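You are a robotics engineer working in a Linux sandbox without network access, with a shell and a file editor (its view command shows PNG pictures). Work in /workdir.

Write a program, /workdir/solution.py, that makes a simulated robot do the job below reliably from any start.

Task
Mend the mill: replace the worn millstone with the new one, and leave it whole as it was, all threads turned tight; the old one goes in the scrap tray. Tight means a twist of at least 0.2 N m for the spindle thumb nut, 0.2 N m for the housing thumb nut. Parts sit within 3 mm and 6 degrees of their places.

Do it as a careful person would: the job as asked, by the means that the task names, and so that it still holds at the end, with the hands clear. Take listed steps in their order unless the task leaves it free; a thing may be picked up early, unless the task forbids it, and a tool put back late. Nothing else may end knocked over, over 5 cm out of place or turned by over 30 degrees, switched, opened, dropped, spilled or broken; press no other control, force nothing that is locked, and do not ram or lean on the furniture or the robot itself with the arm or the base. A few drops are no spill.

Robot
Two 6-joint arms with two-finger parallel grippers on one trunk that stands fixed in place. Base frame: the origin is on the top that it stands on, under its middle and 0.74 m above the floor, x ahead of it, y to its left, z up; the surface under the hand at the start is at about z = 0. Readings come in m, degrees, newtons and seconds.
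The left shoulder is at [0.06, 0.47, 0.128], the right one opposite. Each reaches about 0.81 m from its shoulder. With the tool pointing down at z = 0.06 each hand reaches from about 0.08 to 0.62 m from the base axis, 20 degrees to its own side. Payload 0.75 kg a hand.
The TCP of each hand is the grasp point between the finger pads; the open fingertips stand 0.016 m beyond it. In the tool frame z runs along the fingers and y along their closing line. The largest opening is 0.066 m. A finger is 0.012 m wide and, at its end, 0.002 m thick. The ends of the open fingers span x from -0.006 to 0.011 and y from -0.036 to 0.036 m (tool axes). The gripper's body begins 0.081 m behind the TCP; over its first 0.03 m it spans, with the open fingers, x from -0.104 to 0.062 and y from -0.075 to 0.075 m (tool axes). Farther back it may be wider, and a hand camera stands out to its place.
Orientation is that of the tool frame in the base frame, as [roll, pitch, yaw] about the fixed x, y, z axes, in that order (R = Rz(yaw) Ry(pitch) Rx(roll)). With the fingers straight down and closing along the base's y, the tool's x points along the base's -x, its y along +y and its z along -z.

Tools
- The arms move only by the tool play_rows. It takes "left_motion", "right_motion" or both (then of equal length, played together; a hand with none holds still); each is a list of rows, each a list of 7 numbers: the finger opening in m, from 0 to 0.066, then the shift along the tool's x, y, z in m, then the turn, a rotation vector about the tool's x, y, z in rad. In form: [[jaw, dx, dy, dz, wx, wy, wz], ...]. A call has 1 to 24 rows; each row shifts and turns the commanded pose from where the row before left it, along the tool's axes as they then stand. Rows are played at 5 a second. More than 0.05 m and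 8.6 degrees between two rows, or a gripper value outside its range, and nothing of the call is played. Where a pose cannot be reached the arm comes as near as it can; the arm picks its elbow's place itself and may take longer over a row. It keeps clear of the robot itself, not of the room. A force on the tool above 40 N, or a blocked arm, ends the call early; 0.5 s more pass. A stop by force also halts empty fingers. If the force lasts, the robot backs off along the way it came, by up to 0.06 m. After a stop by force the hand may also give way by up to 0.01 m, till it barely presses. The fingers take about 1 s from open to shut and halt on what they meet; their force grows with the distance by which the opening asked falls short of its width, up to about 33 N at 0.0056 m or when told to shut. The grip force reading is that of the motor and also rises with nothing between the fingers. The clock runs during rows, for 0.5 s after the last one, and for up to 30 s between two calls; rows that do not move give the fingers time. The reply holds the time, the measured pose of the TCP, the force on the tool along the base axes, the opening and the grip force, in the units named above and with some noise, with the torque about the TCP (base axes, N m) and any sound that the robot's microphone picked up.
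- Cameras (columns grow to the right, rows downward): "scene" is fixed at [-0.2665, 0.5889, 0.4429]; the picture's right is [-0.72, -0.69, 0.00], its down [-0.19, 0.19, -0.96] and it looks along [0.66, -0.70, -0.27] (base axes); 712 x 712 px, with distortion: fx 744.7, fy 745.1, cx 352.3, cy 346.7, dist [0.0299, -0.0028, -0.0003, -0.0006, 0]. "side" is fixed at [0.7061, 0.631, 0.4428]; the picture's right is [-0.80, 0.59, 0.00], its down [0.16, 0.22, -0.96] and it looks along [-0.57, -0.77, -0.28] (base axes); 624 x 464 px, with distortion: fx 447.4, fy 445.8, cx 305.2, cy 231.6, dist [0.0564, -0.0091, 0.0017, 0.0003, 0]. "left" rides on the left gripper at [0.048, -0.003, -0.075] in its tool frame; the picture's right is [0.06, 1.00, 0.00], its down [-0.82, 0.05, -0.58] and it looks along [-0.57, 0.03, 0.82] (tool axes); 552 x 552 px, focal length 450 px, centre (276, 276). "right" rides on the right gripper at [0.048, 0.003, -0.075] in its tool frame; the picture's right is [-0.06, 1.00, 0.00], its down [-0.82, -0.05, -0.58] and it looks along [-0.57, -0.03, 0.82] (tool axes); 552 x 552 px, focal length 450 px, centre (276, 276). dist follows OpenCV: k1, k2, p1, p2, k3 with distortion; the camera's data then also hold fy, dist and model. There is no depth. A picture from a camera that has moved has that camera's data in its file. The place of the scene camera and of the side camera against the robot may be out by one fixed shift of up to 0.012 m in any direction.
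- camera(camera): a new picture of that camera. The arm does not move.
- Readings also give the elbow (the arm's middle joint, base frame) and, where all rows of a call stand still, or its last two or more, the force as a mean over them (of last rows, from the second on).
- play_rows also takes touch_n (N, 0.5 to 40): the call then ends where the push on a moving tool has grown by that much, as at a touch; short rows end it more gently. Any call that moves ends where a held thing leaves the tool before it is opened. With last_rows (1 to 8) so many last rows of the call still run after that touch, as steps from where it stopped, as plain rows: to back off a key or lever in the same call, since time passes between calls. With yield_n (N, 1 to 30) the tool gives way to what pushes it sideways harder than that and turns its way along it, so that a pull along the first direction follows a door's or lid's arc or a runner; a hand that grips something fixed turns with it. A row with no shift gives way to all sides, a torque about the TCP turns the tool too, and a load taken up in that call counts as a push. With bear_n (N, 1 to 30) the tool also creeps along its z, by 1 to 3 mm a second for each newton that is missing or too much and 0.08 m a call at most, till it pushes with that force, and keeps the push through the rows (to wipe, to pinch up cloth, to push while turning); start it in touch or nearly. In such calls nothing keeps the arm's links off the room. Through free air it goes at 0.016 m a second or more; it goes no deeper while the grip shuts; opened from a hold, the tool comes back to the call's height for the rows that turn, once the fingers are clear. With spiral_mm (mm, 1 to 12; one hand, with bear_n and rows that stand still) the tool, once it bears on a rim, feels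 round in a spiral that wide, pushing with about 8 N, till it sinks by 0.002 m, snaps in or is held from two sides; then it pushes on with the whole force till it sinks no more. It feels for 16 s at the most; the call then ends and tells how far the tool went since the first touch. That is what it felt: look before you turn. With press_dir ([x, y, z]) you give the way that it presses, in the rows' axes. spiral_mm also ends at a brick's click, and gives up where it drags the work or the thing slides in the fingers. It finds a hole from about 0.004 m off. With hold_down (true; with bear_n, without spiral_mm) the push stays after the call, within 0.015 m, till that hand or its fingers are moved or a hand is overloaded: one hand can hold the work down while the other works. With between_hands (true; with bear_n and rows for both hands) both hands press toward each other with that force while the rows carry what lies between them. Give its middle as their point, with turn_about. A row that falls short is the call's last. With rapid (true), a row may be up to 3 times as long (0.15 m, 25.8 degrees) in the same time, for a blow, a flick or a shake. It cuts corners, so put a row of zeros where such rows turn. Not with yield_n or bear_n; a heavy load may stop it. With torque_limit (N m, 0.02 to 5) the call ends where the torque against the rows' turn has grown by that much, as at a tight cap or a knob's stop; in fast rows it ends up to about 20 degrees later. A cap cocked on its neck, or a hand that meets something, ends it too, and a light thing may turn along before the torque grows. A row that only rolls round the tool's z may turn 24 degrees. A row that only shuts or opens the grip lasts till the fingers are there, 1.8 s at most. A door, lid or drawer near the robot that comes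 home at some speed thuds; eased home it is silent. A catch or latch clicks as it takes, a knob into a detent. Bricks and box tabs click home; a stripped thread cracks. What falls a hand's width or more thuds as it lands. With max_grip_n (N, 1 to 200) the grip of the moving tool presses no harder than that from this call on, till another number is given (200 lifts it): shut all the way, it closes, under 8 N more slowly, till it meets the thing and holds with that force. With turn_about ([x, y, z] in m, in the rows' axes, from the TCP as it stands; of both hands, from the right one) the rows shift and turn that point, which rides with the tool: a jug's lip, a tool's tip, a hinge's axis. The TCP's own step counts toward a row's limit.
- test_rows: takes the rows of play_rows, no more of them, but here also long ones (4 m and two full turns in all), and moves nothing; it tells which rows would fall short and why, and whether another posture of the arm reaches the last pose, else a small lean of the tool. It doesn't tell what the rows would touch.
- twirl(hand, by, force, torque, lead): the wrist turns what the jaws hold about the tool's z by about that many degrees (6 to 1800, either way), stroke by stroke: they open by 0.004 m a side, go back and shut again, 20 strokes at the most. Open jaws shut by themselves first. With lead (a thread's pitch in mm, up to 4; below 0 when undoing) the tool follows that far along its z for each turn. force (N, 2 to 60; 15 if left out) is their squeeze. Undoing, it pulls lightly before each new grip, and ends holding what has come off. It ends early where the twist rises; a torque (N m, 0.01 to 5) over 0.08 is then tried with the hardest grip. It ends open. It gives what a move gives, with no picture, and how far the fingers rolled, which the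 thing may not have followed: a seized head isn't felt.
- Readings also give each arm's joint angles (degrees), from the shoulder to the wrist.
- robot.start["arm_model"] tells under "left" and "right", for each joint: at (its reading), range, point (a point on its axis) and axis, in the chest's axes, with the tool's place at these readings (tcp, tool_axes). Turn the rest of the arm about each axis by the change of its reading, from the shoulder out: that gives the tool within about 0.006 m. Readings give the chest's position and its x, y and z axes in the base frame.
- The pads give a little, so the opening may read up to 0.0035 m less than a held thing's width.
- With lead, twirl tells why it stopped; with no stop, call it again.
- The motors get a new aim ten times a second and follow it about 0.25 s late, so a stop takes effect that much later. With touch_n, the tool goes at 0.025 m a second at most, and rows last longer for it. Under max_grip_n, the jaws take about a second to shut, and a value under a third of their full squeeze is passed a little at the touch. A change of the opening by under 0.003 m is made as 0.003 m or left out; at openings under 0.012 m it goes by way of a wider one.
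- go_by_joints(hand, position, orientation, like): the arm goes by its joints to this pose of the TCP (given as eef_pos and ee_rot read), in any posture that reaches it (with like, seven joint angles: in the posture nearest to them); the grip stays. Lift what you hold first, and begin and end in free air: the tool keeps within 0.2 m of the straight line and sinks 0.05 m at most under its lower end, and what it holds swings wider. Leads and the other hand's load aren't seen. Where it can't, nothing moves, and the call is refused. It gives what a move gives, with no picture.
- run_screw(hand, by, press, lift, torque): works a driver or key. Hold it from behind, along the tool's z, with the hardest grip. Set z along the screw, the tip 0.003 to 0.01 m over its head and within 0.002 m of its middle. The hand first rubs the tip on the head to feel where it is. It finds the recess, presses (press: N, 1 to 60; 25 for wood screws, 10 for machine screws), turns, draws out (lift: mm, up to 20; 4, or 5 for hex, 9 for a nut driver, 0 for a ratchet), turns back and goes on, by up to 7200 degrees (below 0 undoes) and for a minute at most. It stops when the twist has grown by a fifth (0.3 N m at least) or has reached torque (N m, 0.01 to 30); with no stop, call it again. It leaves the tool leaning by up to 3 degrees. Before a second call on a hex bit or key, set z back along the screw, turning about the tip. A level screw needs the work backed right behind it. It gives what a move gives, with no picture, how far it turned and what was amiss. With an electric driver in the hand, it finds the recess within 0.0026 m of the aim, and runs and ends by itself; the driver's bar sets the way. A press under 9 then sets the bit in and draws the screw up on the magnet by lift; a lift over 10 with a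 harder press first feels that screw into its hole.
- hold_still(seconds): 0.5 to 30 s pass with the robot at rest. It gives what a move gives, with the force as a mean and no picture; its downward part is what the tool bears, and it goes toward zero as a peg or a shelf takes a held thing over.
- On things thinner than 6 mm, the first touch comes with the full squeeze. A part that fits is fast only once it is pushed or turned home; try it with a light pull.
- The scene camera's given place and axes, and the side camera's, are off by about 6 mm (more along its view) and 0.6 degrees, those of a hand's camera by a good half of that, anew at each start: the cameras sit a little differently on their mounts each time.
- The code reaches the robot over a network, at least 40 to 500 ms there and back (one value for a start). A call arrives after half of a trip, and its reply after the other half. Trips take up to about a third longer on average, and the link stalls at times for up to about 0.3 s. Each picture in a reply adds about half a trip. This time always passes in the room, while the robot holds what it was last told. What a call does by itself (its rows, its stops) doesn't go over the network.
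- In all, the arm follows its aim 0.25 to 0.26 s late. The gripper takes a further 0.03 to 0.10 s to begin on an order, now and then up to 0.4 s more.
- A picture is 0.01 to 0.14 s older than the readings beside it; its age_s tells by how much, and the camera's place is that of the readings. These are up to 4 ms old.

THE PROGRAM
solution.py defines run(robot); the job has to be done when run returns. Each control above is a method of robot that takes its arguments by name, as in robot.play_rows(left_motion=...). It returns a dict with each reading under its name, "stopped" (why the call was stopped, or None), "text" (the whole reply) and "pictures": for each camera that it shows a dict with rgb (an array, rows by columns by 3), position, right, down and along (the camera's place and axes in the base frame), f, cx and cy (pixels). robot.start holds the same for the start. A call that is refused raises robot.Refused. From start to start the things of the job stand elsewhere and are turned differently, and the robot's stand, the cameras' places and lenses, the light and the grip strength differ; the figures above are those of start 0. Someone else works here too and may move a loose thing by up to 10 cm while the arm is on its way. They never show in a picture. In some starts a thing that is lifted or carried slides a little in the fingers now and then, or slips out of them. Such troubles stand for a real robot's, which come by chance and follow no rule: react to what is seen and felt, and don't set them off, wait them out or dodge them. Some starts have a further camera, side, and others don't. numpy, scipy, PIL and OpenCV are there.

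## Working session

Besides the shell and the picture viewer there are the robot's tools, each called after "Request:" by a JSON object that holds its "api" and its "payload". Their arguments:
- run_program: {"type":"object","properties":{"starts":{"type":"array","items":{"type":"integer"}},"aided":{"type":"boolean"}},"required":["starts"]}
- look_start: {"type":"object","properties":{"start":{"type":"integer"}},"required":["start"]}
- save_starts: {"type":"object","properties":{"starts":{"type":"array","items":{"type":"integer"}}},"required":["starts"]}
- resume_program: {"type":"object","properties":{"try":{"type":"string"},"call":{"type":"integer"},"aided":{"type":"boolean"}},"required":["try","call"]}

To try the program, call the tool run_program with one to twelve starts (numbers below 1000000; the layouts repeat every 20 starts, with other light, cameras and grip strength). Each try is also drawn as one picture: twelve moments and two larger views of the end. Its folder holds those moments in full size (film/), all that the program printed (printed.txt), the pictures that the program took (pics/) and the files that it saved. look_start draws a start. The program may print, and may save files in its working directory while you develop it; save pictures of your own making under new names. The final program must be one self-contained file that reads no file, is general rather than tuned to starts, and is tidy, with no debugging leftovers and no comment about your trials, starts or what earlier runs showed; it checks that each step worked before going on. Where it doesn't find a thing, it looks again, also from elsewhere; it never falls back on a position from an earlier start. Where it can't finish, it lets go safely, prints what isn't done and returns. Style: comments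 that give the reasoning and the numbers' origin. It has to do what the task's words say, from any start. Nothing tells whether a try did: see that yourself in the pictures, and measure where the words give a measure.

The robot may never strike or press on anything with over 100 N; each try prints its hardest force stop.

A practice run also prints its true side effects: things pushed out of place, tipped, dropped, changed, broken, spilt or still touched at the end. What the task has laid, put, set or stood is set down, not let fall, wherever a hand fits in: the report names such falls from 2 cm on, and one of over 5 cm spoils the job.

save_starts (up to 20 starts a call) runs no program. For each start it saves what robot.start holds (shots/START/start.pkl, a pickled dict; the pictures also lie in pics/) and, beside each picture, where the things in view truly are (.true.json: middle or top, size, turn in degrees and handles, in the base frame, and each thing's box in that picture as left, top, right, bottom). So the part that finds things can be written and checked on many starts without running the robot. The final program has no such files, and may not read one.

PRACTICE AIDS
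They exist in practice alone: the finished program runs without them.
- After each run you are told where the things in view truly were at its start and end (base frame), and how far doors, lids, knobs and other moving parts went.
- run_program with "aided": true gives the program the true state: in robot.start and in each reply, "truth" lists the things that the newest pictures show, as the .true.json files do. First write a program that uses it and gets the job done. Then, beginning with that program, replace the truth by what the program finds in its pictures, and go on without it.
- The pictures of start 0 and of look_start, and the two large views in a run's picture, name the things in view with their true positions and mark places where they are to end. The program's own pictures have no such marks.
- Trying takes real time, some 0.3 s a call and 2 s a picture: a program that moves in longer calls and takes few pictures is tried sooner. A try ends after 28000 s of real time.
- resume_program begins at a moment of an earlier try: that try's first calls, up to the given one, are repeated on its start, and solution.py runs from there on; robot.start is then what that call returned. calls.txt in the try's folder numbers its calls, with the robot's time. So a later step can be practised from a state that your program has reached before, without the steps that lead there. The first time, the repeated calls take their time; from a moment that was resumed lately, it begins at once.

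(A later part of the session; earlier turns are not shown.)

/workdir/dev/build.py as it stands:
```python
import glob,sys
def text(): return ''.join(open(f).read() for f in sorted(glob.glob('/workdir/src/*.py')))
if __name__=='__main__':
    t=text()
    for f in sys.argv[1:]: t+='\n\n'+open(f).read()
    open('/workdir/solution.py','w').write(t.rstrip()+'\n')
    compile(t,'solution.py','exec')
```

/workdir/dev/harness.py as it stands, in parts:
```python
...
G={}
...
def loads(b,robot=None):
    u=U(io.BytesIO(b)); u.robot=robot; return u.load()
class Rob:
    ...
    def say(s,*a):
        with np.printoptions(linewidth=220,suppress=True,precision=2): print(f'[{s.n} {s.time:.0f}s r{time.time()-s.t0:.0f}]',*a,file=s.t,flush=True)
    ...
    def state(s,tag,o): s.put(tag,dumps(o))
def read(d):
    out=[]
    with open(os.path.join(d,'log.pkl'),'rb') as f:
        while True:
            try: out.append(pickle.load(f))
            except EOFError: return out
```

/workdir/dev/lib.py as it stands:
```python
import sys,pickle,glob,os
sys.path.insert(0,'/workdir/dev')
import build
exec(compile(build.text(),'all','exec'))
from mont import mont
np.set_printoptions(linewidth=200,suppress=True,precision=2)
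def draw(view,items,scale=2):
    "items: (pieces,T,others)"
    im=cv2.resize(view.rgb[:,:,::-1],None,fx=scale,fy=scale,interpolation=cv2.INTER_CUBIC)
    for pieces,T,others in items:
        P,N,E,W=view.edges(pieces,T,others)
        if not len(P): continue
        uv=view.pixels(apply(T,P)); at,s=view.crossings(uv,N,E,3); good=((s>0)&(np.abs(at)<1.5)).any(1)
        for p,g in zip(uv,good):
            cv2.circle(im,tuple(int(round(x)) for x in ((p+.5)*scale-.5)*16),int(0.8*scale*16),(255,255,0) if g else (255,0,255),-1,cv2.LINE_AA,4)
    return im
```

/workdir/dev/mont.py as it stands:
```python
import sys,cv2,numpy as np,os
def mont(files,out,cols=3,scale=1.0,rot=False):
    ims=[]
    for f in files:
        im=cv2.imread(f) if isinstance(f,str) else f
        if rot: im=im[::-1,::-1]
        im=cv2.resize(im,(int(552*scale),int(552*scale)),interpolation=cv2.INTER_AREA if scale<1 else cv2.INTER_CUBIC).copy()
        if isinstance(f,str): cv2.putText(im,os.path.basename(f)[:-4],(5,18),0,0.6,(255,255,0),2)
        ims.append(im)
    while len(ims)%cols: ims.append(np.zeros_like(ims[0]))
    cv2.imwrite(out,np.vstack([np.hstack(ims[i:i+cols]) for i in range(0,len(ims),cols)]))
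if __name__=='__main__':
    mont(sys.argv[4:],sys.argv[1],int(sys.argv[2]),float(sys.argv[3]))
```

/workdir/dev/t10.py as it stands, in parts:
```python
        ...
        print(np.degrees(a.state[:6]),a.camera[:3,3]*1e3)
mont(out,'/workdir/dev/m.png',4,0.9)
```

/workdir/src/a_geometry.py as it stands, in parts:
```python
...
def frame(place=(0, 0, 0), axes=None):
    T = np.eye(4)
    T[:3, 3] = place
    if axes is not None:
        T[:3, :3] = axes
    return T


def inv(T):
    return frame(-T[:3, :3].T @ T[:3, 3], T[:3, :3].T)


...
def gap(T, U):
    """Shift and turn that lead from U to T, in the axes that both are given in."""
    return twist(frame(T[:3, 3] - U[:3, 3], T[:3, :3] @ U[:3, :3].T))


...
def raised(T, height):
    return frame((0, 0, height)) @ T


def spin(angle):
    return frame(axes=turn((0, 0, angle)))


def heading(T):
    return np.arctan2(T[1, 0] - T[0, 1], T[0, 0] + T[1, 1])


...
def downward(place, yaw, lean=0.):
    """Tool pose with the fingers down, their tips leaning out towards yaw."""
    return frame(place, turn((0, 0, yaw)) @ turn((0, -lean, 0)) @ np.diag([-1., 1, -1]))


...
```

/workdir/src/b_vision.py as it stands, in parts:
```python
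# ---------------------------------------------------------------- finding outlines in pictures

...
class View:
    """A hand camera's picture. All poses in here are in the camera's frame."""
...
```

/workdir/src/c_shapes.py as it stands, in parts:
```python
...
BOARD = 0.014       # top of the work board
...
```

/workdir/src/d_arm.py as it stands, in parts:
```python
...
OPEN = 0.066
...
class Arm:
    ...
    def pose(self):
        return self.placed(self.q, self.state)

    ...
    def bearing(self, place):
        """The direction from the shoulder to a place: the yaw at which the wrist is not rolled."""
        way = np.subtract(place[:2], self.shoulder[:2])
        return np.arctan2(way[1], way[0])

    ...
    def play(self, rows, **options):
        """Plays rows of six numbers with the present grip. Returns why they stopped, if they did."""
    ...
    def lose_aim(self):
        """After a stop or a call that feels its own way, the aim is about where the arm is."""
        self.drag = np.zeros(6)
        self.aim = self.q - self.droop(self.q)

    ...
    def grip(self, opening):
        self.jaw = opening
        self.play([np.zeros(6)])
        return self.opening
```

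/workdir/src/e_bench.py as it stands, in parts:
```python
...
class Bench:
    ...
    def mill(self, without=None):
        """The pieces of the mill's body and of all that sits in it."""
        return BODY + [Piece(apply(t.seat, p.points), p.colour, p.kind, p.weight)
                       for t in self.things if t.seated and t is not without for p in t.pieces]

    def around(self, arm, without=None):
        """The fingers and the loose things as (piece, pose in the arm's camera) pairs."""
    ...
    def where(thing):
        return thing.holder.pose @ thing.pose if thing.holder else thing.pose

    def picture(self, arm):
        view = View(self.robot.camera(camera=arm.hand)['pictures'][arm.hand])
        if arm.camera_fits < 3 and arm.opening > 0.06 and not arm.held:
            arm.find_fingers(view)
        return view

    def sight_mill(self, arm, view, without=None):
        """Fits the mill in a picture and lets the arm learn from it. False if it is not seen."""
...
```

View /workdir/runs/005_start0/film.png

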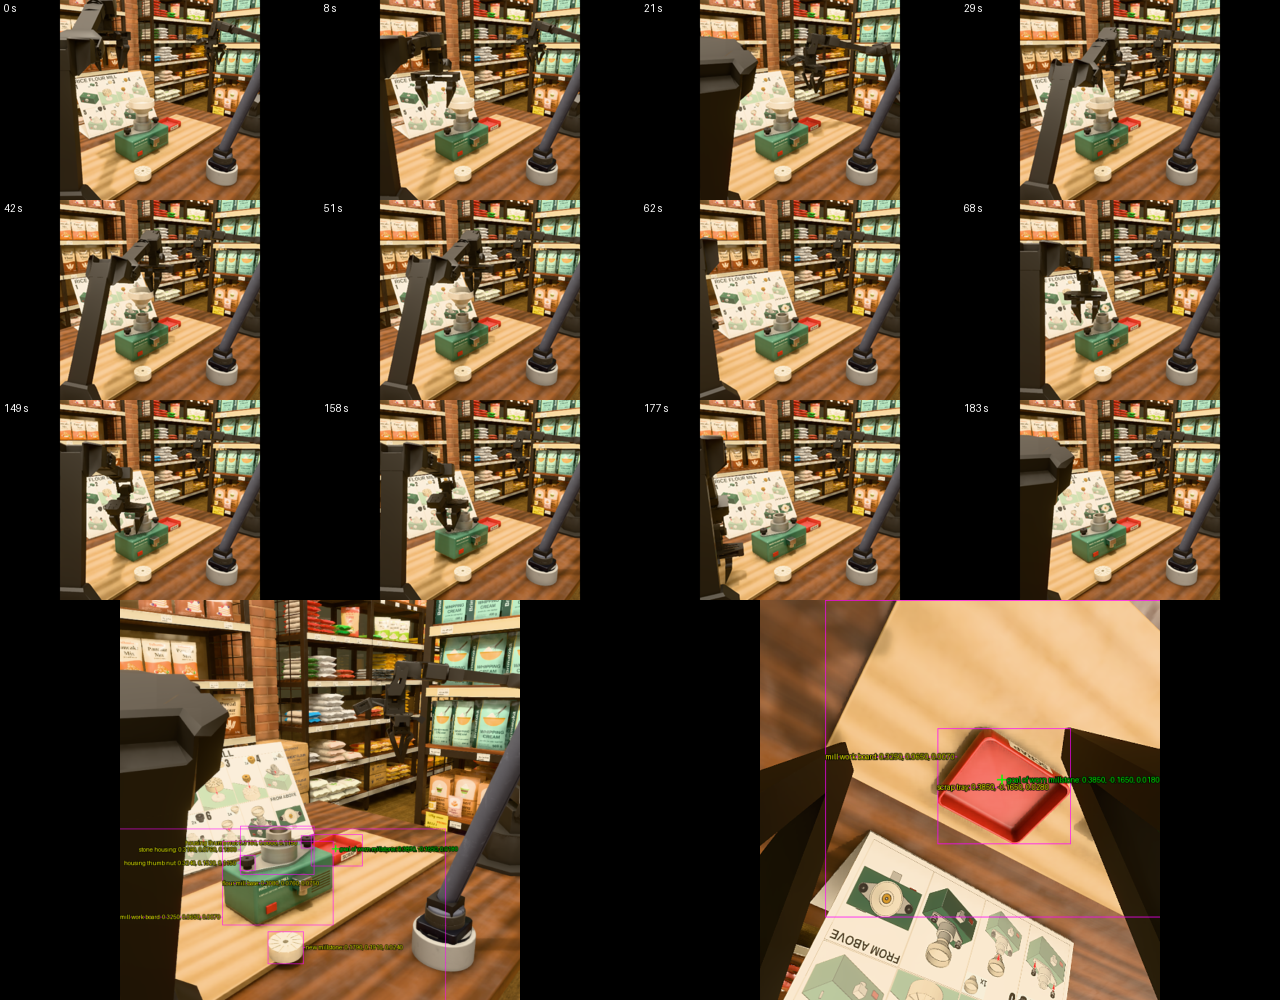

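```bash
cd /workdir; cat > dev/show.py <<'E'
"usage: show.py run scale cols [call numbers]"
from lib import *
import harness
harness.G.update(globals())
def frames(d):
    L=harness.read(d); out=[]; pic=None
    for n,tag,o in L:
        if tag=='camera': h=o[0]['camera']; pic=(n,h,o[1]['pictures'][h],o[1].get('truth'))
        if tag=='bench' and pic: out.append((*pic,o)); pic=None
    return out
def overlay(n,h,pic,truth,st,scale=2):
    B=harness.loads(st); a=getattr(B,h); v=View(pic); W=inv(a.pose@a.camera)
    items=[(B.mill(),W,B.around(a))]
    for t in B.things:
        if not t.seated and t.pose is not None: items.append((t.pieces,W@B.where(t),B.around(a,t)+[(p,W) for p in B.mill()]))
    im=draw(v,items,scale); cv2.putText(im,f'{n} {h}',(8,44),0,1.5,(255,255,0),3); return im
if __name__=='__main__':
    d=glob.glob('/workdir/runs/'+sys.argv[1]+'*')[0]; want=[int(x) for x in sys.argv[4:]]
    mont([overlay(*f) for f in frames(d) if not want or f[0] in want],'/workdir/dev/m.png',int(sys.argv[3]),float(sys.argv[2]))
E
cd dev; python3 show.py 005 0.9 3 18 22 30 32 37 39; python3 - <<'E'
import harness
for n,tag,o in harness.read('/workdir/runs/005_start0'):
    if tag in('camera',) and n in (32,37,39,41,44):
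        print(n,[(t) for t in o[1]['truth'] if 'nut' in str(t) or 'base' in str(t)])
    if tag=='twirl': print(o[1]['text'], o[1].keys())
E
```

```text
32 [{'name': 'spindle thumb nut', 'centre': [0.315, 0.065, 0.132], 'size': [0.027, 0.027, 0.018], 'yaw': -90.0, 'tilt': 0, 'foot_top_z': [0.123, 0.141]}, {'name': 'housing thumb nut', 'centre': [0.315, 0.141, 0.115], 'size': [0.027, 0.027, 0.02], 'yaw': -90.0, 'tilt': 0, 'foot_top_z': [0.105, 0.125]}, {'name': 'housing thumb nut', 'centre': [0.315, -0.011, 0.115], 'size': [0.027, 0.027, 0.02], 'yaw': -90.0, 'tilt': 0, 'foot_top_z': [0.105, 0.125]}, {'name': 'flour mill base', 'centre': [0.303, 0.065, 0.075], 'size': [0.2, 0.137, 0.121], 'yaw': -90.0, 'tilt': 0, 'foot_top_z': [0.014, 0.135]}]
37 [{'name': 'housing thumb nut', 'centre': [0.315, 0.141, 0.115], 'size': [0.027, 0.027, 0.02], 'yaw': -90.0, 'tilt': 0, 'foot_top_z': [0.105, 0.125]}, {'name': 'housing thumb nut', 'centre': [0.315, -0.011, 0.115], 'size': [0.027, 0.027, 0.02], 'yaw': -90.0, 'tilt': 0, 'foot_top_z': [0.105, 0.125]}, {'name': 'flour mill base', 'centre': [0.303, 0.065, 0.075], 'size': [0.2, 0.137, 0.121], 'yaw': -90.0, 'tilt': 0, 'foot_top_z': [0.014, 0.135]}]
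time_s: 149.1
left_eef_pos: [0.3151, 0.1305, 0.1211]
left_ee_rot: [-179.6, -2.2, -58.0]
left_contact_force: [1.8, -2.3, 1.6]
left_mean force: [0.17, -0.46, 0.76]
left_moment: [0.13, 0.01, 0.0]
left_opening: 0.0655
left_finger_force: 0.0
left_joint angles: [53.2, 13.7, 0.0, 92.7, -0.2, 71.3, 175.2]
left_elbow: [0.137, 0.3669, 0.405]
right_eef_pos: [0.2858, -0.2934, 0.2691]
right_ee_rot: [179.5, 0.5, -142.6]
right_contact_force: [0.4, 0.4, 0.8]
right_mean force: [0.19, -0.16, 0.42]
right_moment: [0.0, 0.1, 0.05]
right_opening: 0.066
right_finger_force: 0.0
right_joint angles: [37.6, -13.7, 0.0, 97.0, 0.5, 96.2, 0.2]
right_elbow: [0.0501, -0.478, 0.4341]
chest position: [-0.0001, 0.0001, 0.128]
chest axes: [[1.0, 0.0, 0.0], [0.0, 1.0, 0.0], [0.0, 0.0, 1.0]]
fingers rolled: -127.0
strokes: 5 dict_keys(['stopped', 'text', 'time_s', 'left_eef_pos', 'left_ee_rot', 'left_contact_force', 'left_mean force', 'left_moment', 'left_opening', 'left_finger_force', 'left_joint angles', 'left_elbow', 'right_eef_pos', 'right_ee_rot', 'right_contact_force', 'right_mean force', 'right_moment', 'right_opening', 'right_finger_force', 'right_joint angles', 'right_elbow', 'chest position', 'chest axes', 'fingers rolled', 'strokes', 'truth', 'pictures'])
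39 [{'name': 'housing thumb nut', 'centre': [0.315, 0.141, 0.115], 'size': [0.027, 0.027, 0.02], 'yaw': 40.0, 'tilt': 0, 'foot_top_z': [0.105, 0.125]}, {'name': 'housing thumb nut', 'centre': [0.315, -0.011, 0.115], 'size': [0.027, 0.027, 0.02], 'yaw': -90.0, 'tilt': 0, 'foot_top_z': [0.105, 0.125]}, {'name': 'flour mill base', 'centre': [0.304, 0.065, 0.075], 'size': [0.2, 0.137, 0.121], 'yaw': -90.0, 'tilt': 0, 'foot_top_z': [0.014, 0.135]}]
time_s: 153.7
left_eef_pos: [0.3161, 0.1296, 0.121]
left_ee_rot: [-179.5, -2.6, -58.1]
left_contact_force: [1.2, -1.6, -1.9]
left_mean force: [0.77, -1.66, -1.16]
left_moment: [0.2, -0.14, 0.05]
left_opening: 0.025
left_finger_force: 20.2
left_joint angles: [53.2, 13.7, 0.0, 92.7, -0.3, 70.9, 175.1]
left_elbow: [0.137, 0.3669, 0.405]
right_eef_pos: [0.2858, -0.2934, 0.2691]
right_ee_rot: [179.5, 0.5, -142.6]
right_contact_force: [0.6, -0.3, 0.7]
right_mean force: [0.41, 0.01, 0.56]
right_moment: [-0.02, 0.12, 0.05]
right_opening: 0.066
right_finger_force: 0.1
right_joint angles: [37.6, -13.7, 0.0, 97.0, 0.5, 96.2, 0.2]
right_elbow: [0.0501, -0.478, 0.4341]
chest position: [-0.0001, 0.0001, 0.128]
chest axes: [[1.0, 0.0, 0.0], [0.0, 1.0, 0.0], [0.0, 0.0, 1.0]]
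fingers rolled: 0.0
strokes: 0
stopped: the jaws are shut, and hold nothing dict_keys(['stopped', 'text', 'time_s', 'left_eef_pos', 'left_ee_rot', 'left_contact_force', 'left_mean force', 'left_moment', 'left_opening', 'left_finger_force', 'left_joint angles', 'left_elbow', 'right_eef_pos', 'right_ee_rot', 'right_contact_force', 'right_mean force', 'right_moment', 'right_opening', 'right_finger_force', 'right_joint angles', 'right_elbow', 'chest position', 'chest axes', 'fingers rolled', 'strokes', 'truth', 'pictures'])
41 [{'name': 'housing thumb nut', 'centre': [0.315, 0.141, 0.115], 'size': [0.027, 0.027, 0.02], 'yaw': 48.0, 'tilt': 0, 'foot_top_z': [0.105, 0.125]}, {'name': 'housing thumb nut', 'centre': [0.315, -0.011, 0.115], 'size': [0.027, 0.027, 0.02], 'yaw': -90.0, 'tilt': 0, 'foot_top_z': [0.105, 0.125]}, {'name': 'flour mill base', 'centre': [0.303, 0.065, 0.075], 'size': [0.2, 0.137, 0.121], 'yaw': -90.0, 'tilt': 0, 'foot_top_z': [0.014, 0.135]}]
44 [{'name': 'housing thumb nut', 'centre': [0.304, 0.141, 0.13], 'size': [0.027, 0.027, 0.02], 'yaw': 50.0, 'tilt': 5, 'foot_top_z': [0.118, 0.142]}, {'name': 'housing thumb nut', 'centre': [0.314, -0.01, 0.116], 'size': [0.027, 0.027, 0.02], 'yaw': -86.0, 'tilt': 5, 'foot_top_z': [0.105, 0.127]}, {'name': 'flour mill base', 'centre': [0.298, 0.068, 0.082], 'size': [0.2, 0.137, 0.121], 'yaw': -86.0, 'tilt': 5, 'foot_top_z': [0.013, 0.152]}]
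```

View /workdir/dev/m.png

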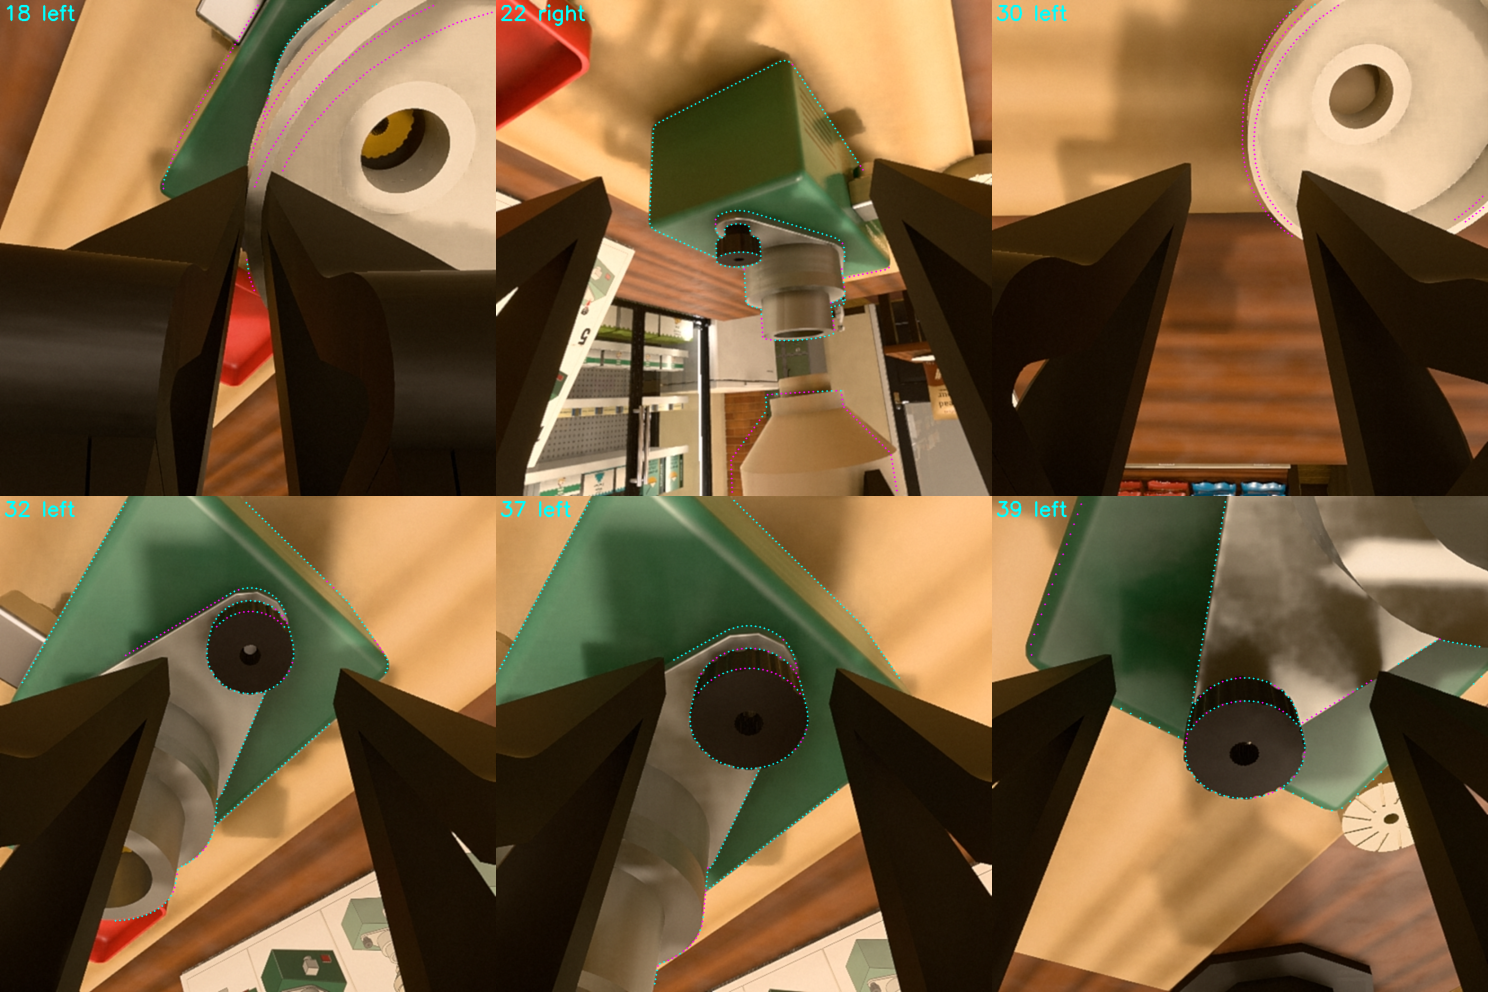

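```bash
cd /workdir; cat >> dev/harness.py <<'E'
def load(run,n,R):
    import glob
    d=glob.glob('/workdir/runs/'+run+'*')[0]
    st=[o for k,tag,o in read(d) if tag=='bench' and k==n]
    B=loads(st[-1] if st else open(glob.glob(d+f'/snap_{n:04d}_*')[0],'rb').read(),R)
    R.n=n
    return B
E
cat > dev/xc.py <<'E'
import sys,traceback
sys.path.insert(0,'/workdir/dev')
import harness
def err(a,T):
    d=gap(a.pose,T); return np.r_[d[:3]*1e3,np.degrees(d[3:])]
def tr(B,key): return [(t['centre'],t['yaw'],t['tilt']) for t in B.robot.truth or [] if key in t['name']]
def look(B,a,tag='',key=None):
    v=B.picture(a); p=a.pose; ok=B.sight_mill(a,v); B.robot.say('look',a.hand,tag,ok,err(a,p),tr(B,key) if key else ''); B.robot.state('bench',B); return v
def go(B,a,*G,n=1,**k):
    for i in range(n):
        s=a.go(*(G if i==0 else G[-1:]),**k); B.robot.say('go',a.hand,G[-1][:3,3]*1e3,'err',err(a,G[-1]),'F',a.reply[a.hand+'_contact_force'],a.opening,s)
def rest(B,a): go(B,a,raised(a.pose,max(0,0.27-a.pose[2,3])),downward((-0.03,a.side*0.36,0.27),a.bearing((-0.03,a.side*0.36))))
def over(a,p,lean=0.): return downward(p,a.bearing(p),lean)
def park(B,a,t,xy,high,yaw=None):
    T=frame((*xy,BOARD)); H=B.where(t)
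    tool=T@spin(heading(H)+(a.bearing(xy)-a.bearing(a.pose[:3,3]) if yaw is None else yaw))@inv(t.pose)
    go(B,a,raised(a.pose,high-a.pose[2,3]),raised(tool,high-tool[2,3]),raised(tool,0.03)); look(B,a,'carry')
    go(B,a,raised(tool,0.01)); go(B,a,raised(tool,-0.002),step=0.005,loaded=True)
    a.grip(min(OPEN,a.opening+0.025)); t.pose=a.pose@t.pose; t.holder=a.held=None
    go(B,a,raised(a.pose,0.06)); look(B,a,'parked',t.name.split()[-1])
def taken(B,a,t):
    t.pose=inv(a.pose)@t.seat; t.holder=a; a.held=t; t.seated=False; B.robot.say('holds',t.name,a.opening,a.reply[a.hand+'_finger_force'],t.pose[:3,3]*1e3)
def rollsign(a): return np.sign(a.chain.axes[5]@a.chain.tool[:3,2])
def roll_to(a,deg,per=24,**k):
    d=np.radians(deg)-rollsign(a)*a.aim[5]; n=int(abs(d)/np.radians(per-0.1))+1
    a.aim=a.aim.copy(); a.aim[5]+=rollsign(a)*d
    s=a.play([[0,0,0,0,0,d/n]]*n,**k)
    if s: a.lose_aim()
    return s
def st(B,a,tag):
    p=a.pose; B.robot.say(tag,p[:3,3]*1e3,'tilt',np.degrees(p[:2,2]),'roll',round(np.degrees(rollsign(a)*a.q[5]),1),'F',a.reply[a.hand+'_contact_force'],'M',a.reply[a.hand+'_moment'],a.opening,a.reply[a.hand+'_finger_force'])
def upright(a,xy,z):
    return downward((*xy,z),heading(a.pose@np.diag([-1.,1,-1,1])))
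E
cat > dev/x2.py <<'E'
def unscrew(B,a,t,z):
    xy=t.seat[:2,3]; z0=z
    for k in range(16):
        roll_to(a,160); st(B,a,'back')
        go(B,a,upright(a,xy,z),step=0.01); a.grip(0); st(B,a,'shut'); z1=a.pose[2,3]
        if k==0:
            roll_to(a,150,per=5); st(B,a,'first'); roll_to(a,130,per=5); st(B,a,'first')
        roll_to(a,-160); st(B,a,'turned')
        go(B,a,upright(a,xy,z1+0.007),step=0.005,loaded=True); st(B,a,'pulled'); rise=a.pose[2,3]-z1
        if k%2==0 or rise>0.005: look(B,a,'pulled','nut')
        if rise>0.005: break
        go(B,a,upright(a,xy,z1+0.001),step=0.01,loaded=True)
        a.grip(0.036); z+=0.0009
    taken(B,a,t); t.pose=inv(upright(a,xy,z0))@t.seat
    go(B,a,raised(a.pose,0.008),step=0.005,loaded=True); st(B,a,'up')
def run(robot):
    R=harness.Rob(robot,globals())
    try:
        B=harness.load('005',37,R); a=B.left
        unscrew(B,a,B.nuts[0],0.127); look(B,a,'off','nut')
    except Exception: traceback.print_exc()
E
python3 dev/build.py dev/xc.py dev/x2.py
```

```text
(no output)
```

Request:
{"api": "resume_program", "payload": {"try": "005_start0", "call": 37, "aided": true}}

```text
start 0: the program ran to its end; ended at 281 s after 124 calls; force stops 0; side effects: none; picture: runs/006_start0/film.png
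truly, at the start (base frame, m): new millstone middle [0.179, 0.191, 0.024], turned -160.0 degrees; stone housing middle [0.315, 0.065, 0.13], turned -90.0 degrees; mill funnel middle [0.315, 0.065, 0.185], turned -90.0 degrees; spindle thumb nut middle [0.315, 0.065, 0.132], turned -90.0 degrees; housing thumb nut middle [0.315, 0.141, 0.115], turned -90.0 degrees; housing thumb nut middle [0.315, -0.011, 0.115], turned -90.0 degrees; scrap tray top [0.385, -0.165, 0.018], turned -90.0 degrees; flour mill base middle [0.304, 0.065, 0.075], turned -90.0 degrees; mill work board middle [0.325, 0.065, 0.007], turned -90.0 degrees; scrap tray middle [0.385, -0.165, 0.028], turned -90.0 degrees
truly, at the end (base frame, m): new millstone middle [0.18, 0.191, 0.024], turned -160.0 degrees; stone housing middle [0.321, 0.067, 0.13], turned -94.0 degrees; mill funnel middle [0.404, 0.415, 0.05], turned -28.0 degrees; housing thumb nut middle [0.327, 0.143, 0.116], turned -62.0 degrees; housing thumb nut middle [0.316, -0.008, 0.115], turned -94.0 degrees; scrap tray top [0.385, -0.165, 0.018], turned -90.0 degrees; flour mill base middle [0.31, 0.068, 0.075], turned -94.0 degrees; mill work board middle [0.325, 0.065, 0.007], turned -90.0 degrees; scrap tray middle [0.385, -0.165, 0.028], turned -90.0 degrees; mill leaflet middle [0.66, -0.06, 0.133], turned -95.0 degrees
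```

```bash
cd /workdir; d=$(ls -d runs/* | tail -1); echo $d; cat $d/log.txt $d/printed.txt; head -3 $d/calls.txt
```

```text
runs/006_start0
[38 79s r3] back [ -0.35  74.64 124.92] tilt [-0.07 -0.33] roll 159.2 F [2.8, -5.3, 1.2] M [0.1, 0.0, 0.04] 0.0424 0.0
[39 81s r4] go left [  0.  76. 127.] err [ 1.21 -0.1   1.61 -0.19 -0.03 -0.22] F [1.3, -1.1, -4.2] 0.0424 None
[40 83s r9] shut [  0.64  74.84 129.66] tilt [ 0.29 -0.34] roll 159.3 F [2.0, -5.2, 0.1] M [0.03, -0.14, 0.0] 0.0255 32.9
[41 84s r13] first [  0.75  74.91 129.66] tilt [ 0.3 -0.3] roll 150.1 F [1.5, -3.5, -0.1] M [-0.29, 0.08, -0.18] 0.0255 32.6
[42 86s r19] first [  0.78  75.34 129.56] tilt [ 0.31 -0.21] roll 130.2 F [0.8, -3.5, 0.7] M [-0.3, -0.08, -0.15] 0.0255 32.6
[43 90s r35] turned [ -0.15  74.68 130.54] tilt [ 0.29 -0.59] roll 200.5 F [0.1, -2.1, 0.8] M [0.13, -0.07, -0.08] 0.0255 33.2
[44 92s r42] go left [  0.    76.   136.66] err [-0.85 -1.22 -6.19 -0.41 -0.14  0.19] F [-3.2, 0.4, -17.5] 0.0255 None
[44 92s r42] pulled [ -0.85  74.78 130.47] tilt [ 0.14 -0.41] roll 200.3 F [-3.2, 0.4, -17.5] M [-0.42, -0.31, 0.08] 0.0255 33.1
[45 92s r46] look left pulled True [ 0.82 -0.28 -0.    0.04  0.   -0.02] [([0.314, 0.141, 0.116], -130.0, 0), ([0.315, -0.011, 0.115], -90.0, 0)]
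[46 94s r53] go left [  0.    76.   130.66] err [-0.03 -1.5  -0.19 -0.37 -0.14 -0.  ] F [2.9, -4.9, -3.9] 0.0255 None
[48 97s r58] back [  3.51  77.51 133.06] tilt [ 0.16 -0.67] roll 185.2 F [0.9, -1.4, -2.7] M [-0.02, -0.06, -0.13] 0.0364 0.1
[49 99s r60] go left [  0.   76.  127.9] err [  2.99   5.22  -2.86   0.02  -0.43 -23.36] F [0.7, -0.1, 1.3] 0.0364 None
[50 100s r64] shut [ -0.6   80.85 124.8 ] tilt [0.05 0.38] roll 208.5 F [-4.3, 4.9, 2.3] M [0.0, 0.17, 0.11] 0.0252 32.6
[51 102s r69] turned [ -2.38  80.5  124.74] tilt [-0.24  0.4 ] roll 184.9 F [-0.9, -0.4, 7.3] M [-0.12, -0.18, -0.15] 0.0252 33.0
[52 103s r74] go left [  0.   76.  131.8] err [-2.38  4.5  -7.06  0.4   0.24  0.  ] F [-3.8, 1.4, 4.6] 0.0252 None
[52 103s r74] pulled [ -2.38  80.5  124.74] tilt [-0.24  0.4 ] roll 184.9 F [-3.8, 1.4, 4.6] M [0.15, -0.05, -0.07] 0.0252 32.8
[53 105s r81] go left [  0.   76.  125.8] err [-2.36  4.5  -1.21 -0.08  0.06  0.12] F [-5.6, 4.1, 10.1] 0.0252 None
[55 107s r86] back [  2.54  80.44 120.53] tilt [-0.15 -0.49] roll 184.8 F [-1.7, 1.0, 2.8] M [0.09, -0.01, 0.07] 0.0361 0.2
[56 109s r93] go left [  0.   76.  128.8] err [  3.29   6.26  -8.16  -0.25   0.1  -22.81] F [-2.8, 2.2, -0.2] 0.0361 None
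[57 112s r107] shut [ -0.39  81.45 120.44] tilt [-0.14  0.38] roll 208.0 F [-3.8, 3.2, 1.4] M [0.14, -0.83, 0.02] 0.0244 32.9
[58 114s r116] turned [ -2.56  80.89 120.58] tilt [-0.46  0.35] roll 185.5 F [-5.9, 2.2, 4.2] M [0.29, -0.65, -0.21] 0.0244 33.1
[59 115s r123] go left [  0.    76.   127.44] err [-2.56  4.9  -6.86  0.37  0.46  0.4 ] F [-7.8, 6.8, 0.9] 0.0244 None
[59 115s r123] pulled [ -2.56  80.9  120.58] tilt [-0.46  0.37] roll 185.1 F [-7.8, 6.8, 0.9] M [0.3, -0.64, -0.21] 0.0244 32.9
[60 115s r127] look left pulled True [-0.26 -0.24  0.02 -0.01  0.01 -0.04] [([0.315, 0.141, 0.116], -80.0, 0), ([0.315, -0.011, 0.115], -90.0, 0)]
[61 117s r138] go left [  0.    76.   121.44] err [-2.82  4.66 -0.96  0.07  0.4   0.41] F [-9.4, 6.6, 13.3] 0.0244 None
[63 120s r150] back [ -0.36  76.47 120.06] tilt [-0.47 -1.64] roll 184.7 F [-6.7, 3.4, 4.6] M [-0.06, 0.06, 0.08] 0.0369 1.5
[64 122s r158] go left [  0.   76.  129.7] err [  4.13   7.78  -8.62  -0.78   0.88 -22.12] F [-5.6, 4.7, -2.5] 0.0367 None
[65 124s r164] shut [ -0.63  82.15 120.91] tilt [-1.2  -0.11] roll 207.8 F [-7.0, 3.9, 0.5] M [-0.05, -0.27, -0.11] 0.025 33.1
[66 125s r171] turned [ -2.97  81.23 121.02] tilt [-1.35  0.05] roll 185.0 F [-9.5, 6.1, 1.1] M [0.03, -0.53, -0.25] 0.0247 33.0
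[67 126s r177] go left [  0.    76.   127.91] err [-2.97  5.22 -6.87 -0.01  1.43  0.1 ] F [-8.7, 3.6, 0.2] 0.0247 None
[67 126s r177] pulled [ -2.97  81.22 121.04] tilt [-1.43 -0.01] roll 184.9 F [-8.7, 3.6, 0.2] M [0.16, -0.23, -0.13] 0.0247 33.2
[68 128s r185] go left [  0.    76.   121.91] err [-2.97  5.21 -0.97 -0.15  1.46  0.1 ] F [-7.6, 2.7, 11.8] 0.0247 None
[70 131s r197] back [  4.14  80.33 120.16] tilt [-0.98 -1.41] roll 184.9 F [-5.7, 4.9, 2.2] M [-0.02, 0.01, -0.07] 0.0361 1.3
[71 133s r207] go left [  0.   76.  130.6] err [  4.31   8.1  -10.33  -1.     1.42 -21.91] F [-4.0, 3.1, -10.5] 0.0359 None
[72 136s r221] shut [  1.14  87.78 120.09] tilt [-2.24  0.48] roll 207.8 F [-6.2, 5.6, -1.2] M [0.27, -0.35, -0.14] 0.0244 32.2
[73 137s r229] turned [ -3.25  89.29 120.63] tilt [-3.12  1.24] roll 185.6 F [-8.2, 5.2, 0.5] M [0.53, -0.14, -0.42] 0.0229 33.0
[74 138s r235] go left [  0.    76.   127.09] err [-3.25 13.08 -6.45  1.19  3.21  0.4 ] F [-10.4, 6.9, -0.4] 0.0229 None
[74 138s r235] pulled [ -3.25  89.08 120.64] tilt [-3.21  1.18] roll 185.3 F [-10.4, 6.9, -0.4] M [0.58, -0.25, -0.44] 0.0229 33.0
[75 138s r238] look left pulled False [-0.02  0.01  0.03 -0.   -0.01  0.  ] [([0.318, 0.142, 0.116], -97.0, 0), ([0.315, -0.01, 0.115], -91.0, 0)]
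[76 141s r249] go left [  0.    76.   121.09] err [-3.37 13.32 -0.69  0.5   3.49  0.6 ] F [-10.3, 6.8, 6.4] 0.0229 None
[78 144s r261] back [  4.3   86.47 120.07] tilt [-2.02 -0.96] roll 185.0 F [-5.7, 2.3, -1.3] M [0.21, 0.05, -0.22] 0.0364 1.6
[79 146s r271] go left [  0.   76.  131.5] err [  7.39  12.62 -11.26  -0.64   2.78 -20.82] F [-2.3, 1.8, -13.6] 0.0359 None
[80 152s r297] shut [  2.08  89.05 120.23] tilt [-3.46  0.78] roll 206.3 F [-7.1, 1.8, -7.2] M [-0.01, -0.51, -0.11] 0.0242 33.3
[81 153s r304] turned [ -1.6   89.79 120.7 ] tilt [-3.92  1.27] roll 185.3 F [-9.2, 3.1, -0.7] M [0.4, -0.62, -0.43] 0.0229 33.2
[82 155s r310] go left [  0.    76.   127.23] err [-1.6  13.79 -6.53  1.28  3.92  0.1 ] F [-9.3, 4.0, -2.2] 0.0229 None
[82 155s r310] pulled [ -1.6   89.79 120.7 ] tilt [-3.92  1.27] roll 185.2 F [-9.3, 4.0, -2.2] M [0.58, -0.73, -0.37] 0.0229 32.6
[83 156s r319] go left [  0.    76.   121.23] err [-1.81 14.2  -0.85  0.86  4.5   0.3 ] F [-8.7, 3.2, 3.6] 0.0229 None
[85 159s r331] back [  5.32  88.31 119.91] tilt [-3.42 -0.39] roll 185.3 F [-5.3, 1.6, -8.3] M [0.23, -0.15, -0.24] 0.0367 1.8
[86 162s r340] go left [  0.   76.  132.4] err [  9.18  15.83  -7.24  -0.33   4.17 -20.14] F [-2.1, -0.2, -7.5] 0.0364 None
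[87 163s r346] shut [  3.63  88.72 125.76] tilt [-4.28  0.63] roll 206.1 F [-2.2, -3.0, 0.3] M [0.07, -0.01, -0.16] 0.0244 32.7
[88 164s r353] turned [ -0.32  87.23 125.87] tilt [-5.01  0.47] roll 185.4 F [-5.8, -1.6, 0.0] M [0.04, -0.22, -0.26] 0.0244 32.6
[89 166s r358] go left [  0.    76.   132.76] err [-0.32 11.23 -6.9   0.47  5.01  0.1 ] F [-4.2, -3.5, -0.2] 0.0244 None
[89 166s r358] pulled [ -0.32  87.23 125.86] tilt [-5.01  0.47] roll 185.3 F [-4.2, -3.5, -0.2] M [0.34, -0.01, -0.26] 0.0244 32.2
[90 166s r361] look left pulled False [-0.01  0.01  0.03 -0.   -0.    0.  ] [([0.32, 0.142, 0.116], -83.0, 0), ([0.315, -0.01, 0.115], -91.0, 0)]
[91 168s r370] go left [  0.    76.   126.76] err [-0.63 11.34 -1.25 -0.73  5.28  0.8 ] F [-2.9, -6.5, 3.8] 0.0244 None
[93 171s r382] back [  4.54  89.9  125.35] tilt [-4.14 -0.47] roll 184.8 F [0.7, -6.7, 3.5] M [0.15, 0.17, -0.19] 0.0369 1.7
[94 173s r391] go left [  0.   76.  133.3] err [  9.61  17.08  -1.24  -1.3    4.61 -19.35] F [-4.9, 4.0, 0.0] 0.0372 None
[95 175s r398] shut [  3.88  88.59 132.65] tilt [-4.81 -0.56] roll 204.9 F [-5.7, -0.1, 0.9] M [-0.11, -0.16, -0.24] 0.025 32.9
[96 176s r403] turned [  0.23  87.1  132.94] tilt [-5.42 -0.74] roll 185.6 F [-6.9, -1.7, 3.1] M [0.35, -0.06, -0.29] 0.025 32.9
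[97 178s r408] go left [  0.    76.   139.65] err [ 0.13 11.1  -6.72 -0.74  5.42  0.4 ] F [-8.8, 1.0, 1.0] 0.025 None
[97 178s r408] pulled [  0.13  87.1  132.93] tilt [-5.41 -0.76] roll 185.2 F [-8.8, 1.0, 1.0] M [0.09, -0.12, -0.18] 0.025 33.4
[98 179s r416] go left [  0.    76.   133.65] err [ 0.13 11.18 -1.16 -1.79  5.92  0.99] F [-6.3, -2.0, 8.5] 0.0252 None
[100 182s r426] back [  6.76  86.37 132.24] tilt [-4.24 -2.37] roll 184.8 F [-2.8, -4.6, 3.2] M [0.11, 0.11, -0.17] 0.0369 3.0
[101 184s r434] go left [  0.   76.  134.2] err [  9.62  10.18  -2.76  -2.99   4.28 -18.71] F [-4.4, -0.6, 5.3] 0.0369 None
[102 186s r441] shut [  4.97  83.36 130.76] tilt [-4.87 -2.02] roll 203.9 F [-4.5, -3.2, 7.3] M [0.05, 0.24, -0.08] 0.0255 33.4
[103 187s r446] turned [  3.21  82.59 130.79] tilt [-5.11 -2.04] roll 185.4 F [-5.5, -4.2, 8.0] M [0.33, -0.27, -0.24] 0.0257 33.2
[104 188s r451] go left [  0.    76.   137.76] err [ 3.21  6.59 -7.09 -2.13  5.05  0.3 ] F [-11.1, 1.6, 5.1] 0.0257 None
[104 188s r451] pulled [  3.21  82.59 130.67] tilt [-5.04 -2.14] roll 185.2 F [-11.1, 1.6, 5.1] M [0.14, -0.47, -0.19] 0.0257 33.1
[105 188s r454] look left pulled False [-0.01  0.01  0.02 -0.   -0.    0.  ] [([0.321, 0.142, 0.116], -41.0, 0), ([0.316, -0.01, 0.115], -91.0, 0)]
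[106 191s r462] go left [  0.    76.   131.76] err [ 3.01  6.64 -1.6  -3.74  5.6   0.96] F [-5.6, -4.7, 14.6] 0.0257 None
[108 194s r472] back [  6.48  86.09 125.18] tilt [-4.94 -3.1 ] roll 185.0 F [-3.7, -3.5, 6.8] M [-0.06, 0.23, -0.11] 0.0367 1.9
[109 196s r481] go left [  0.   76.  135.1] err [  8.81  12.54 -13.36  -2.92   5.89 -17.89] F [-0.5, -3.8, 2.0] 0.0369 None
[110 197s r489] shut [  3.65  86.1  122.26] tilt [-6.48 -1.85] roll 203.5 F [-6.1, -3.5, 3.4] M [-0.08, 0.07, -0.17] 0.0242 33.1
[111 199s r495] turned [  1.29  85.03 122.6 ] tilt [-6.82 -1.95] roll 185.5 F [-8.2, -2.8, 2.2] M [-0.08, -0.27, -0.24] 0.0242 32.7
[112 200s r501] go left [  0.    76.   129.26] err [ 1.19  9.   -6.64 -2.08  6.99  0.5 ] F [-6.5, -4.5, -0.1] 0.0242 None
[112 200s r501] pulled [  1.19  85.   122.62] tilt [-6.96 -2.11] roll 185.1 F [-6.5, -4.5, -0.1] M [0.35, -0.18, -0.27] 0.0242 33.5
[113 202s r510] go left [  0.    76.   123.26] err [ 1.    8.86 -0.79 -3.69  7.42  1.16] F [-3.2, -7.2, 10.3] 0.0242 None
[115 205s r522] back [  5.65  88.87 120.88] tilt [-6.65 -3.22] roll 185.1 F [-3.9, -5.4, 6.2] M [0.11, 0.12, -0.13] 0.0374 3.7
[116 207s r533] go left [  0.  76. 136.] err [  8.43  18.38 -14.95  -2.37   8.43 -17.07] F [-3.2, -2.5, -4.0] 0.0374 None
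[117 209s r541] shut [  4.44  93.3  122.47] tilt [-8.28 -0.5 ] roll 202.5 F [-7.4, -0.3, 0.7] M [0.02, -0.38, -0.26] 0.0213 32.9
[118 210s r547] turned [  2.98  91.98 122.93] tilt [-8.71 -1.07] roll 185.7 F [-7.0, -3.0, 0.2] M [-0.03, -0.11, -0.36] 0.0211 33.2
[119 211s r552] go left [  0.    76.   129.47] err [ 2.98 15.98 -6.54 -1.08  8.74  0.3 ] F [-8.5, -2.2, 0.9] 0.0211 None
[119 211s r552] pulled [  2.98  91.98 122.93] tilt [-8.7 -1.1] roll 185.4 F [-8.5, -2.2, 0.9] M [0.05, -0.27, -0.25] 0.0211 32.6
[120 211s r555] look left pulled False [-0.01  0.01  0.02 -0.   -0.    0.  ] [([0.327, 0.143, 0.116], -70.0, 0), ([0.316, -0.008, 0.115], -94.0, 0)]
[121 214s r564] go left [  0.    76.   123.47] err [ 2.57 16.83 -0.29 -2.    9.6   0.91] F [-7.9, -1.0, 6.1] 0.0203 None
[123 217s r574] back [ 10.57  92.21 121.92] tilt [-7.74 -2.73] roll 185.2 F [-5.5, -1.9, 1.0] M [0.15, 0.08, -0.19] 0.0372 2.6
[124 219s r583] go left [  0.   76.  136.9] err [ 16.44  12.21  -2.88  -4.38   7.71 -15.97] F [0.6, -8.5, -1.5] 0.0372 None
[125 221s r589] shut [ 11.78  85.67 134.94] tilt [-8.44 -3.14] roll 201.4 F [-4.3, -4.5, 0.7] M [0.0, -0.01, -0.13] 0.026 33.6
[126 222s r594] turned [ 10.1   84.9  135.23] tilt [-8.47 -3.41] roll 185.2 F [-4.9, -6.9, 0.0] M [0.13, -0.35, -0.22] 0.0257 32.9
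[127 223s r598] go left [  0.    76.   141.94] err [10.1   8.9  -6.71 -3.43  8.5   0.1 ] F [-4.1, -6.8, -0.1] 0.0257 None
[127 223s r598] pulled [ 10.1   84.9  135.23] tilt [-8.46 -3.42] roll 185.1 F [-4.1, -6.8, -0.1] M [0.23, -0.17, -0.22] 0.0257 33.0
[128 225s r604] go left [  0.    76.   135.94] err [10.21  9.18  0.33 -4.67  8.79  0.86] F [-4.1, -5.8, 4.3] 0.0257 None
[130 228s r615] back [ 14.68  86.63 135.33] tilt [-7.77 -4.45] roll 185.0 F [-2.5, -4.9, 1.8] M [0.09, 0.22, -0.13] 0.0367 2.6
[131 230s r623] go left [  0.   76.  137.8] err [ 33.5   21.94   1.08  -5.58   6.3  -13.51] F [6.0, -3.8, 5.3] 0.0359 None
[132 232s r628] shut [ 29.84  94.71 139.91] tilt [-6.61 -5.1 ] roll 201.0 F [2.7, -2.6, 2.1] M [0.02, 0.11, -0.07] 0.0 25.8
[133 233s r630] turned [ 30.04  95.26 139.87] tilt [-6.38 -4.9 ] roll 185.1 F [0.9, -1.1, 1.1] M [-0.1, -0.05, -0.09] 0.0 25.5
[134 234s r631] go left [  0.    76.   146.91] err [30.44 19.51 -6.89 -5.2   6.68  0.49] F [3.2, -2.9, 1.6] 0.0 None
[134 234s r631] pulled [ 30.44  95.51 140.02] tilt [-6.63 -5.21] roll 185.0 F [3.2, -2.9, 1.6] M [0.1, -0.01, -0.11] 0.0 26.4
[135 234s r632] look left pulled False [-0.01  0.01  0.03 -0.   -0.    0.  ] [([0.327, 0.143, 0.116], -69.0, 0), ([0.316, -0.008, 0.115], -94.0, 0)]
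[136 237s r635] go left [  0.    76.   140.91] err [ 34.66  21.82 -14.41  -5.04   7.37   1.09] F [7.6, -6.2, 0.7] 0.0 None
[138 240s r643] back [ 40.19 103.67 126.09] tilt [-6.51 -4.92] roll 184.9 F [7.1, -0.5, -1.2] M [-0.16, -0.04, -0.04] 0.0354 0.0
[139 243s r651] go left [  0.   76.  138.7] err [ 43.13  24.05 -12.26  -6.01   6.11 -11.58] F [11.6, -6.2, -1.1] 0.0356 None
[140 245s r655] shut [ 35.8   93.95 128.36] tilt [-6.98 -5.59] roll 196.7 F [5.5, -4.2, -1.4] M [-0.1, -0.02, -0.05] 0.0 22.9
[141 246s r657] turned [ 35.51  93.76 128.36] tilt [-7.   -5.69] roll 185.4 F [7.0, -6.7, -0.5] M [0.09, 0.01, -0.15] 0.0 22.6
[142 248s r658] go left [  0.    76.   135.36] err [34.52 17.23 -7.05 -5.93  7.37  0.5 ] F [4.7, -4.2, -0.4] 0.0 None
[142 248s r658] pulled [ 34.52  93.23 128.31] tilt [-7.31 -5.93] roll 185.1 F [4.7, -4.2, -0.4] M [-0.03, -0.12, -0.04] 0.0 22.8
[143 250s r660] go left [  0.    76.   129.36] err [38.06 18.26 -8.12 -6.5   7.36  1.11] F [7.7, -6.9, 1.0] 0.0 None
[145 253s r669] back [ 44.28 100.9  120.32] tilt [-6.4  -6.29] roll 184.8 F [6.9, -0.7, -2.0] M [-0.05, -0.11, -0.02] 0.0354 0.1
[146 256s r675] go left [  0.   76.  139.6] err [ 45.3   17.17  -4.86  -7.86   6.34 -11.1 ] F [10.4, -6.2, -1.2] 0.0359 None
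[147 257s r679] shut [ 41.62  91.13 135.42] tilt [-7.04 -7.17] roll 195.6 F [5.9, -5.5, -0.7] M [0.02, -0.04, -0.06] 0.0 25.7
[148 259s r681] turned [ 41.63  91.24 135.01] tilt [-7.01 -7.24] roll 185.0 F [7.6, -6.3, 0.3] M [0.06, 0.03, -0.12] 0.0 26.0
[149 260s r682] go left [  0.    76.   142.42] err [41.52 15.8  -7.15 -7.37  7.38  0.4 ] F [4.0, -3.5, -1.3] 0.0 None
[149 260s r682] pulled [ 41.52  91.8  135.27] tilt [-7.31 -7.35] roll 184.8 F [4.0, -3.5, -1.3] M [0.02, -0.1, -0.09] 0.0 25.5
[150 260s r684] look left pulled False [-0.01  0.01  0.02 -0.   -0.    0.  ] [([0.327, 0.143, 0.116], -63.0, 0), ([0.316, -0.008, 0.115], -94.0, 0)]
[151 263s r686] go left [  0.    76.   136.42] err [43.04 18.09 -7.74 -7.88  7.83  1.13] F [4.0, -4.2, -1.5] 0.0 None
[153 266s r694] back [ 45.11  96.18 128.81] tilt [-7.26 -7.79] roll 184.8 F [8.3, -5.6, 0.7] M [0.08, 0.03, 0.08] 0.0359 0.1
[154 269s r699] go left [  0.   76.  140.5] err [ 45.94  15.67  -7.78  -8.95   7.04 -10.34] F [7.8, -5.3, 0.3] 0.0359 None
[155 271s r700] shut [ 46.23  91.8  133.14] tilt [-7.34 -8.12] roll 194.9 F [7.5, -5.8, -0.2] M [0.02, 0.07, -0.11] 0.0 26.3
[156 272s r702] turned [ 44.05  91.49 132.29] tilt [-7.68 -8.37] roll 185.1 F [6.1, -4.4, 0.0] M [-0.06, -0.03, -0.07] 0.0 26.0
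[157 274s r703] go left [  0.    76.   140.14] err [44.46 15.74 -7.6  -8.74  7.96  0.59] F [4.5, -3.4, -0.8] 0.0 None
[157 274s r703] pulled [ 44.46  91.74 132.54] tilt [-7.86 -8.72] roll 184.9 F [4.5, -3.4, -0.8] M [-0.05, -0.11, 0.01] 0.0 26.0
[158 276s r706] go left [  0.    76.   134.14] err [46.09 17.76 -9.91 -8.91  8.36  0.65] F [6.7, -5.8, -1.0] 0.0 None
[159 278s r709] holds housing nut 0.0359 0.1 [-18.9   42.04  28.34]
[160 280s r714] go left [ 46.87  94.51 132.71] err [ 43.93  14.27 -10.1   -9.33   6.7    0.83] F [-6.7, 3.7, -1.3] 0.0359 None
[160 280s r714] up [ 90.8  108.78 122.62] tilt [-13.82 -17.7 ] roll 196.4 F [-6.7, 3.7, -1.3] M [0.03, -0.1, 0.12] 0.0359 0.1
[161 280s r715] look left off False [-0.02  0.03  0.05  0.   -0.01  0.01] [([0.327, 0.143, 0.116], -62.0, 0), ([0.316, -0.008, 0.115], -94.0, 0)]
1 3.0 s play_rows
2 3.6 s camera
3 8.1 s play_rows
```

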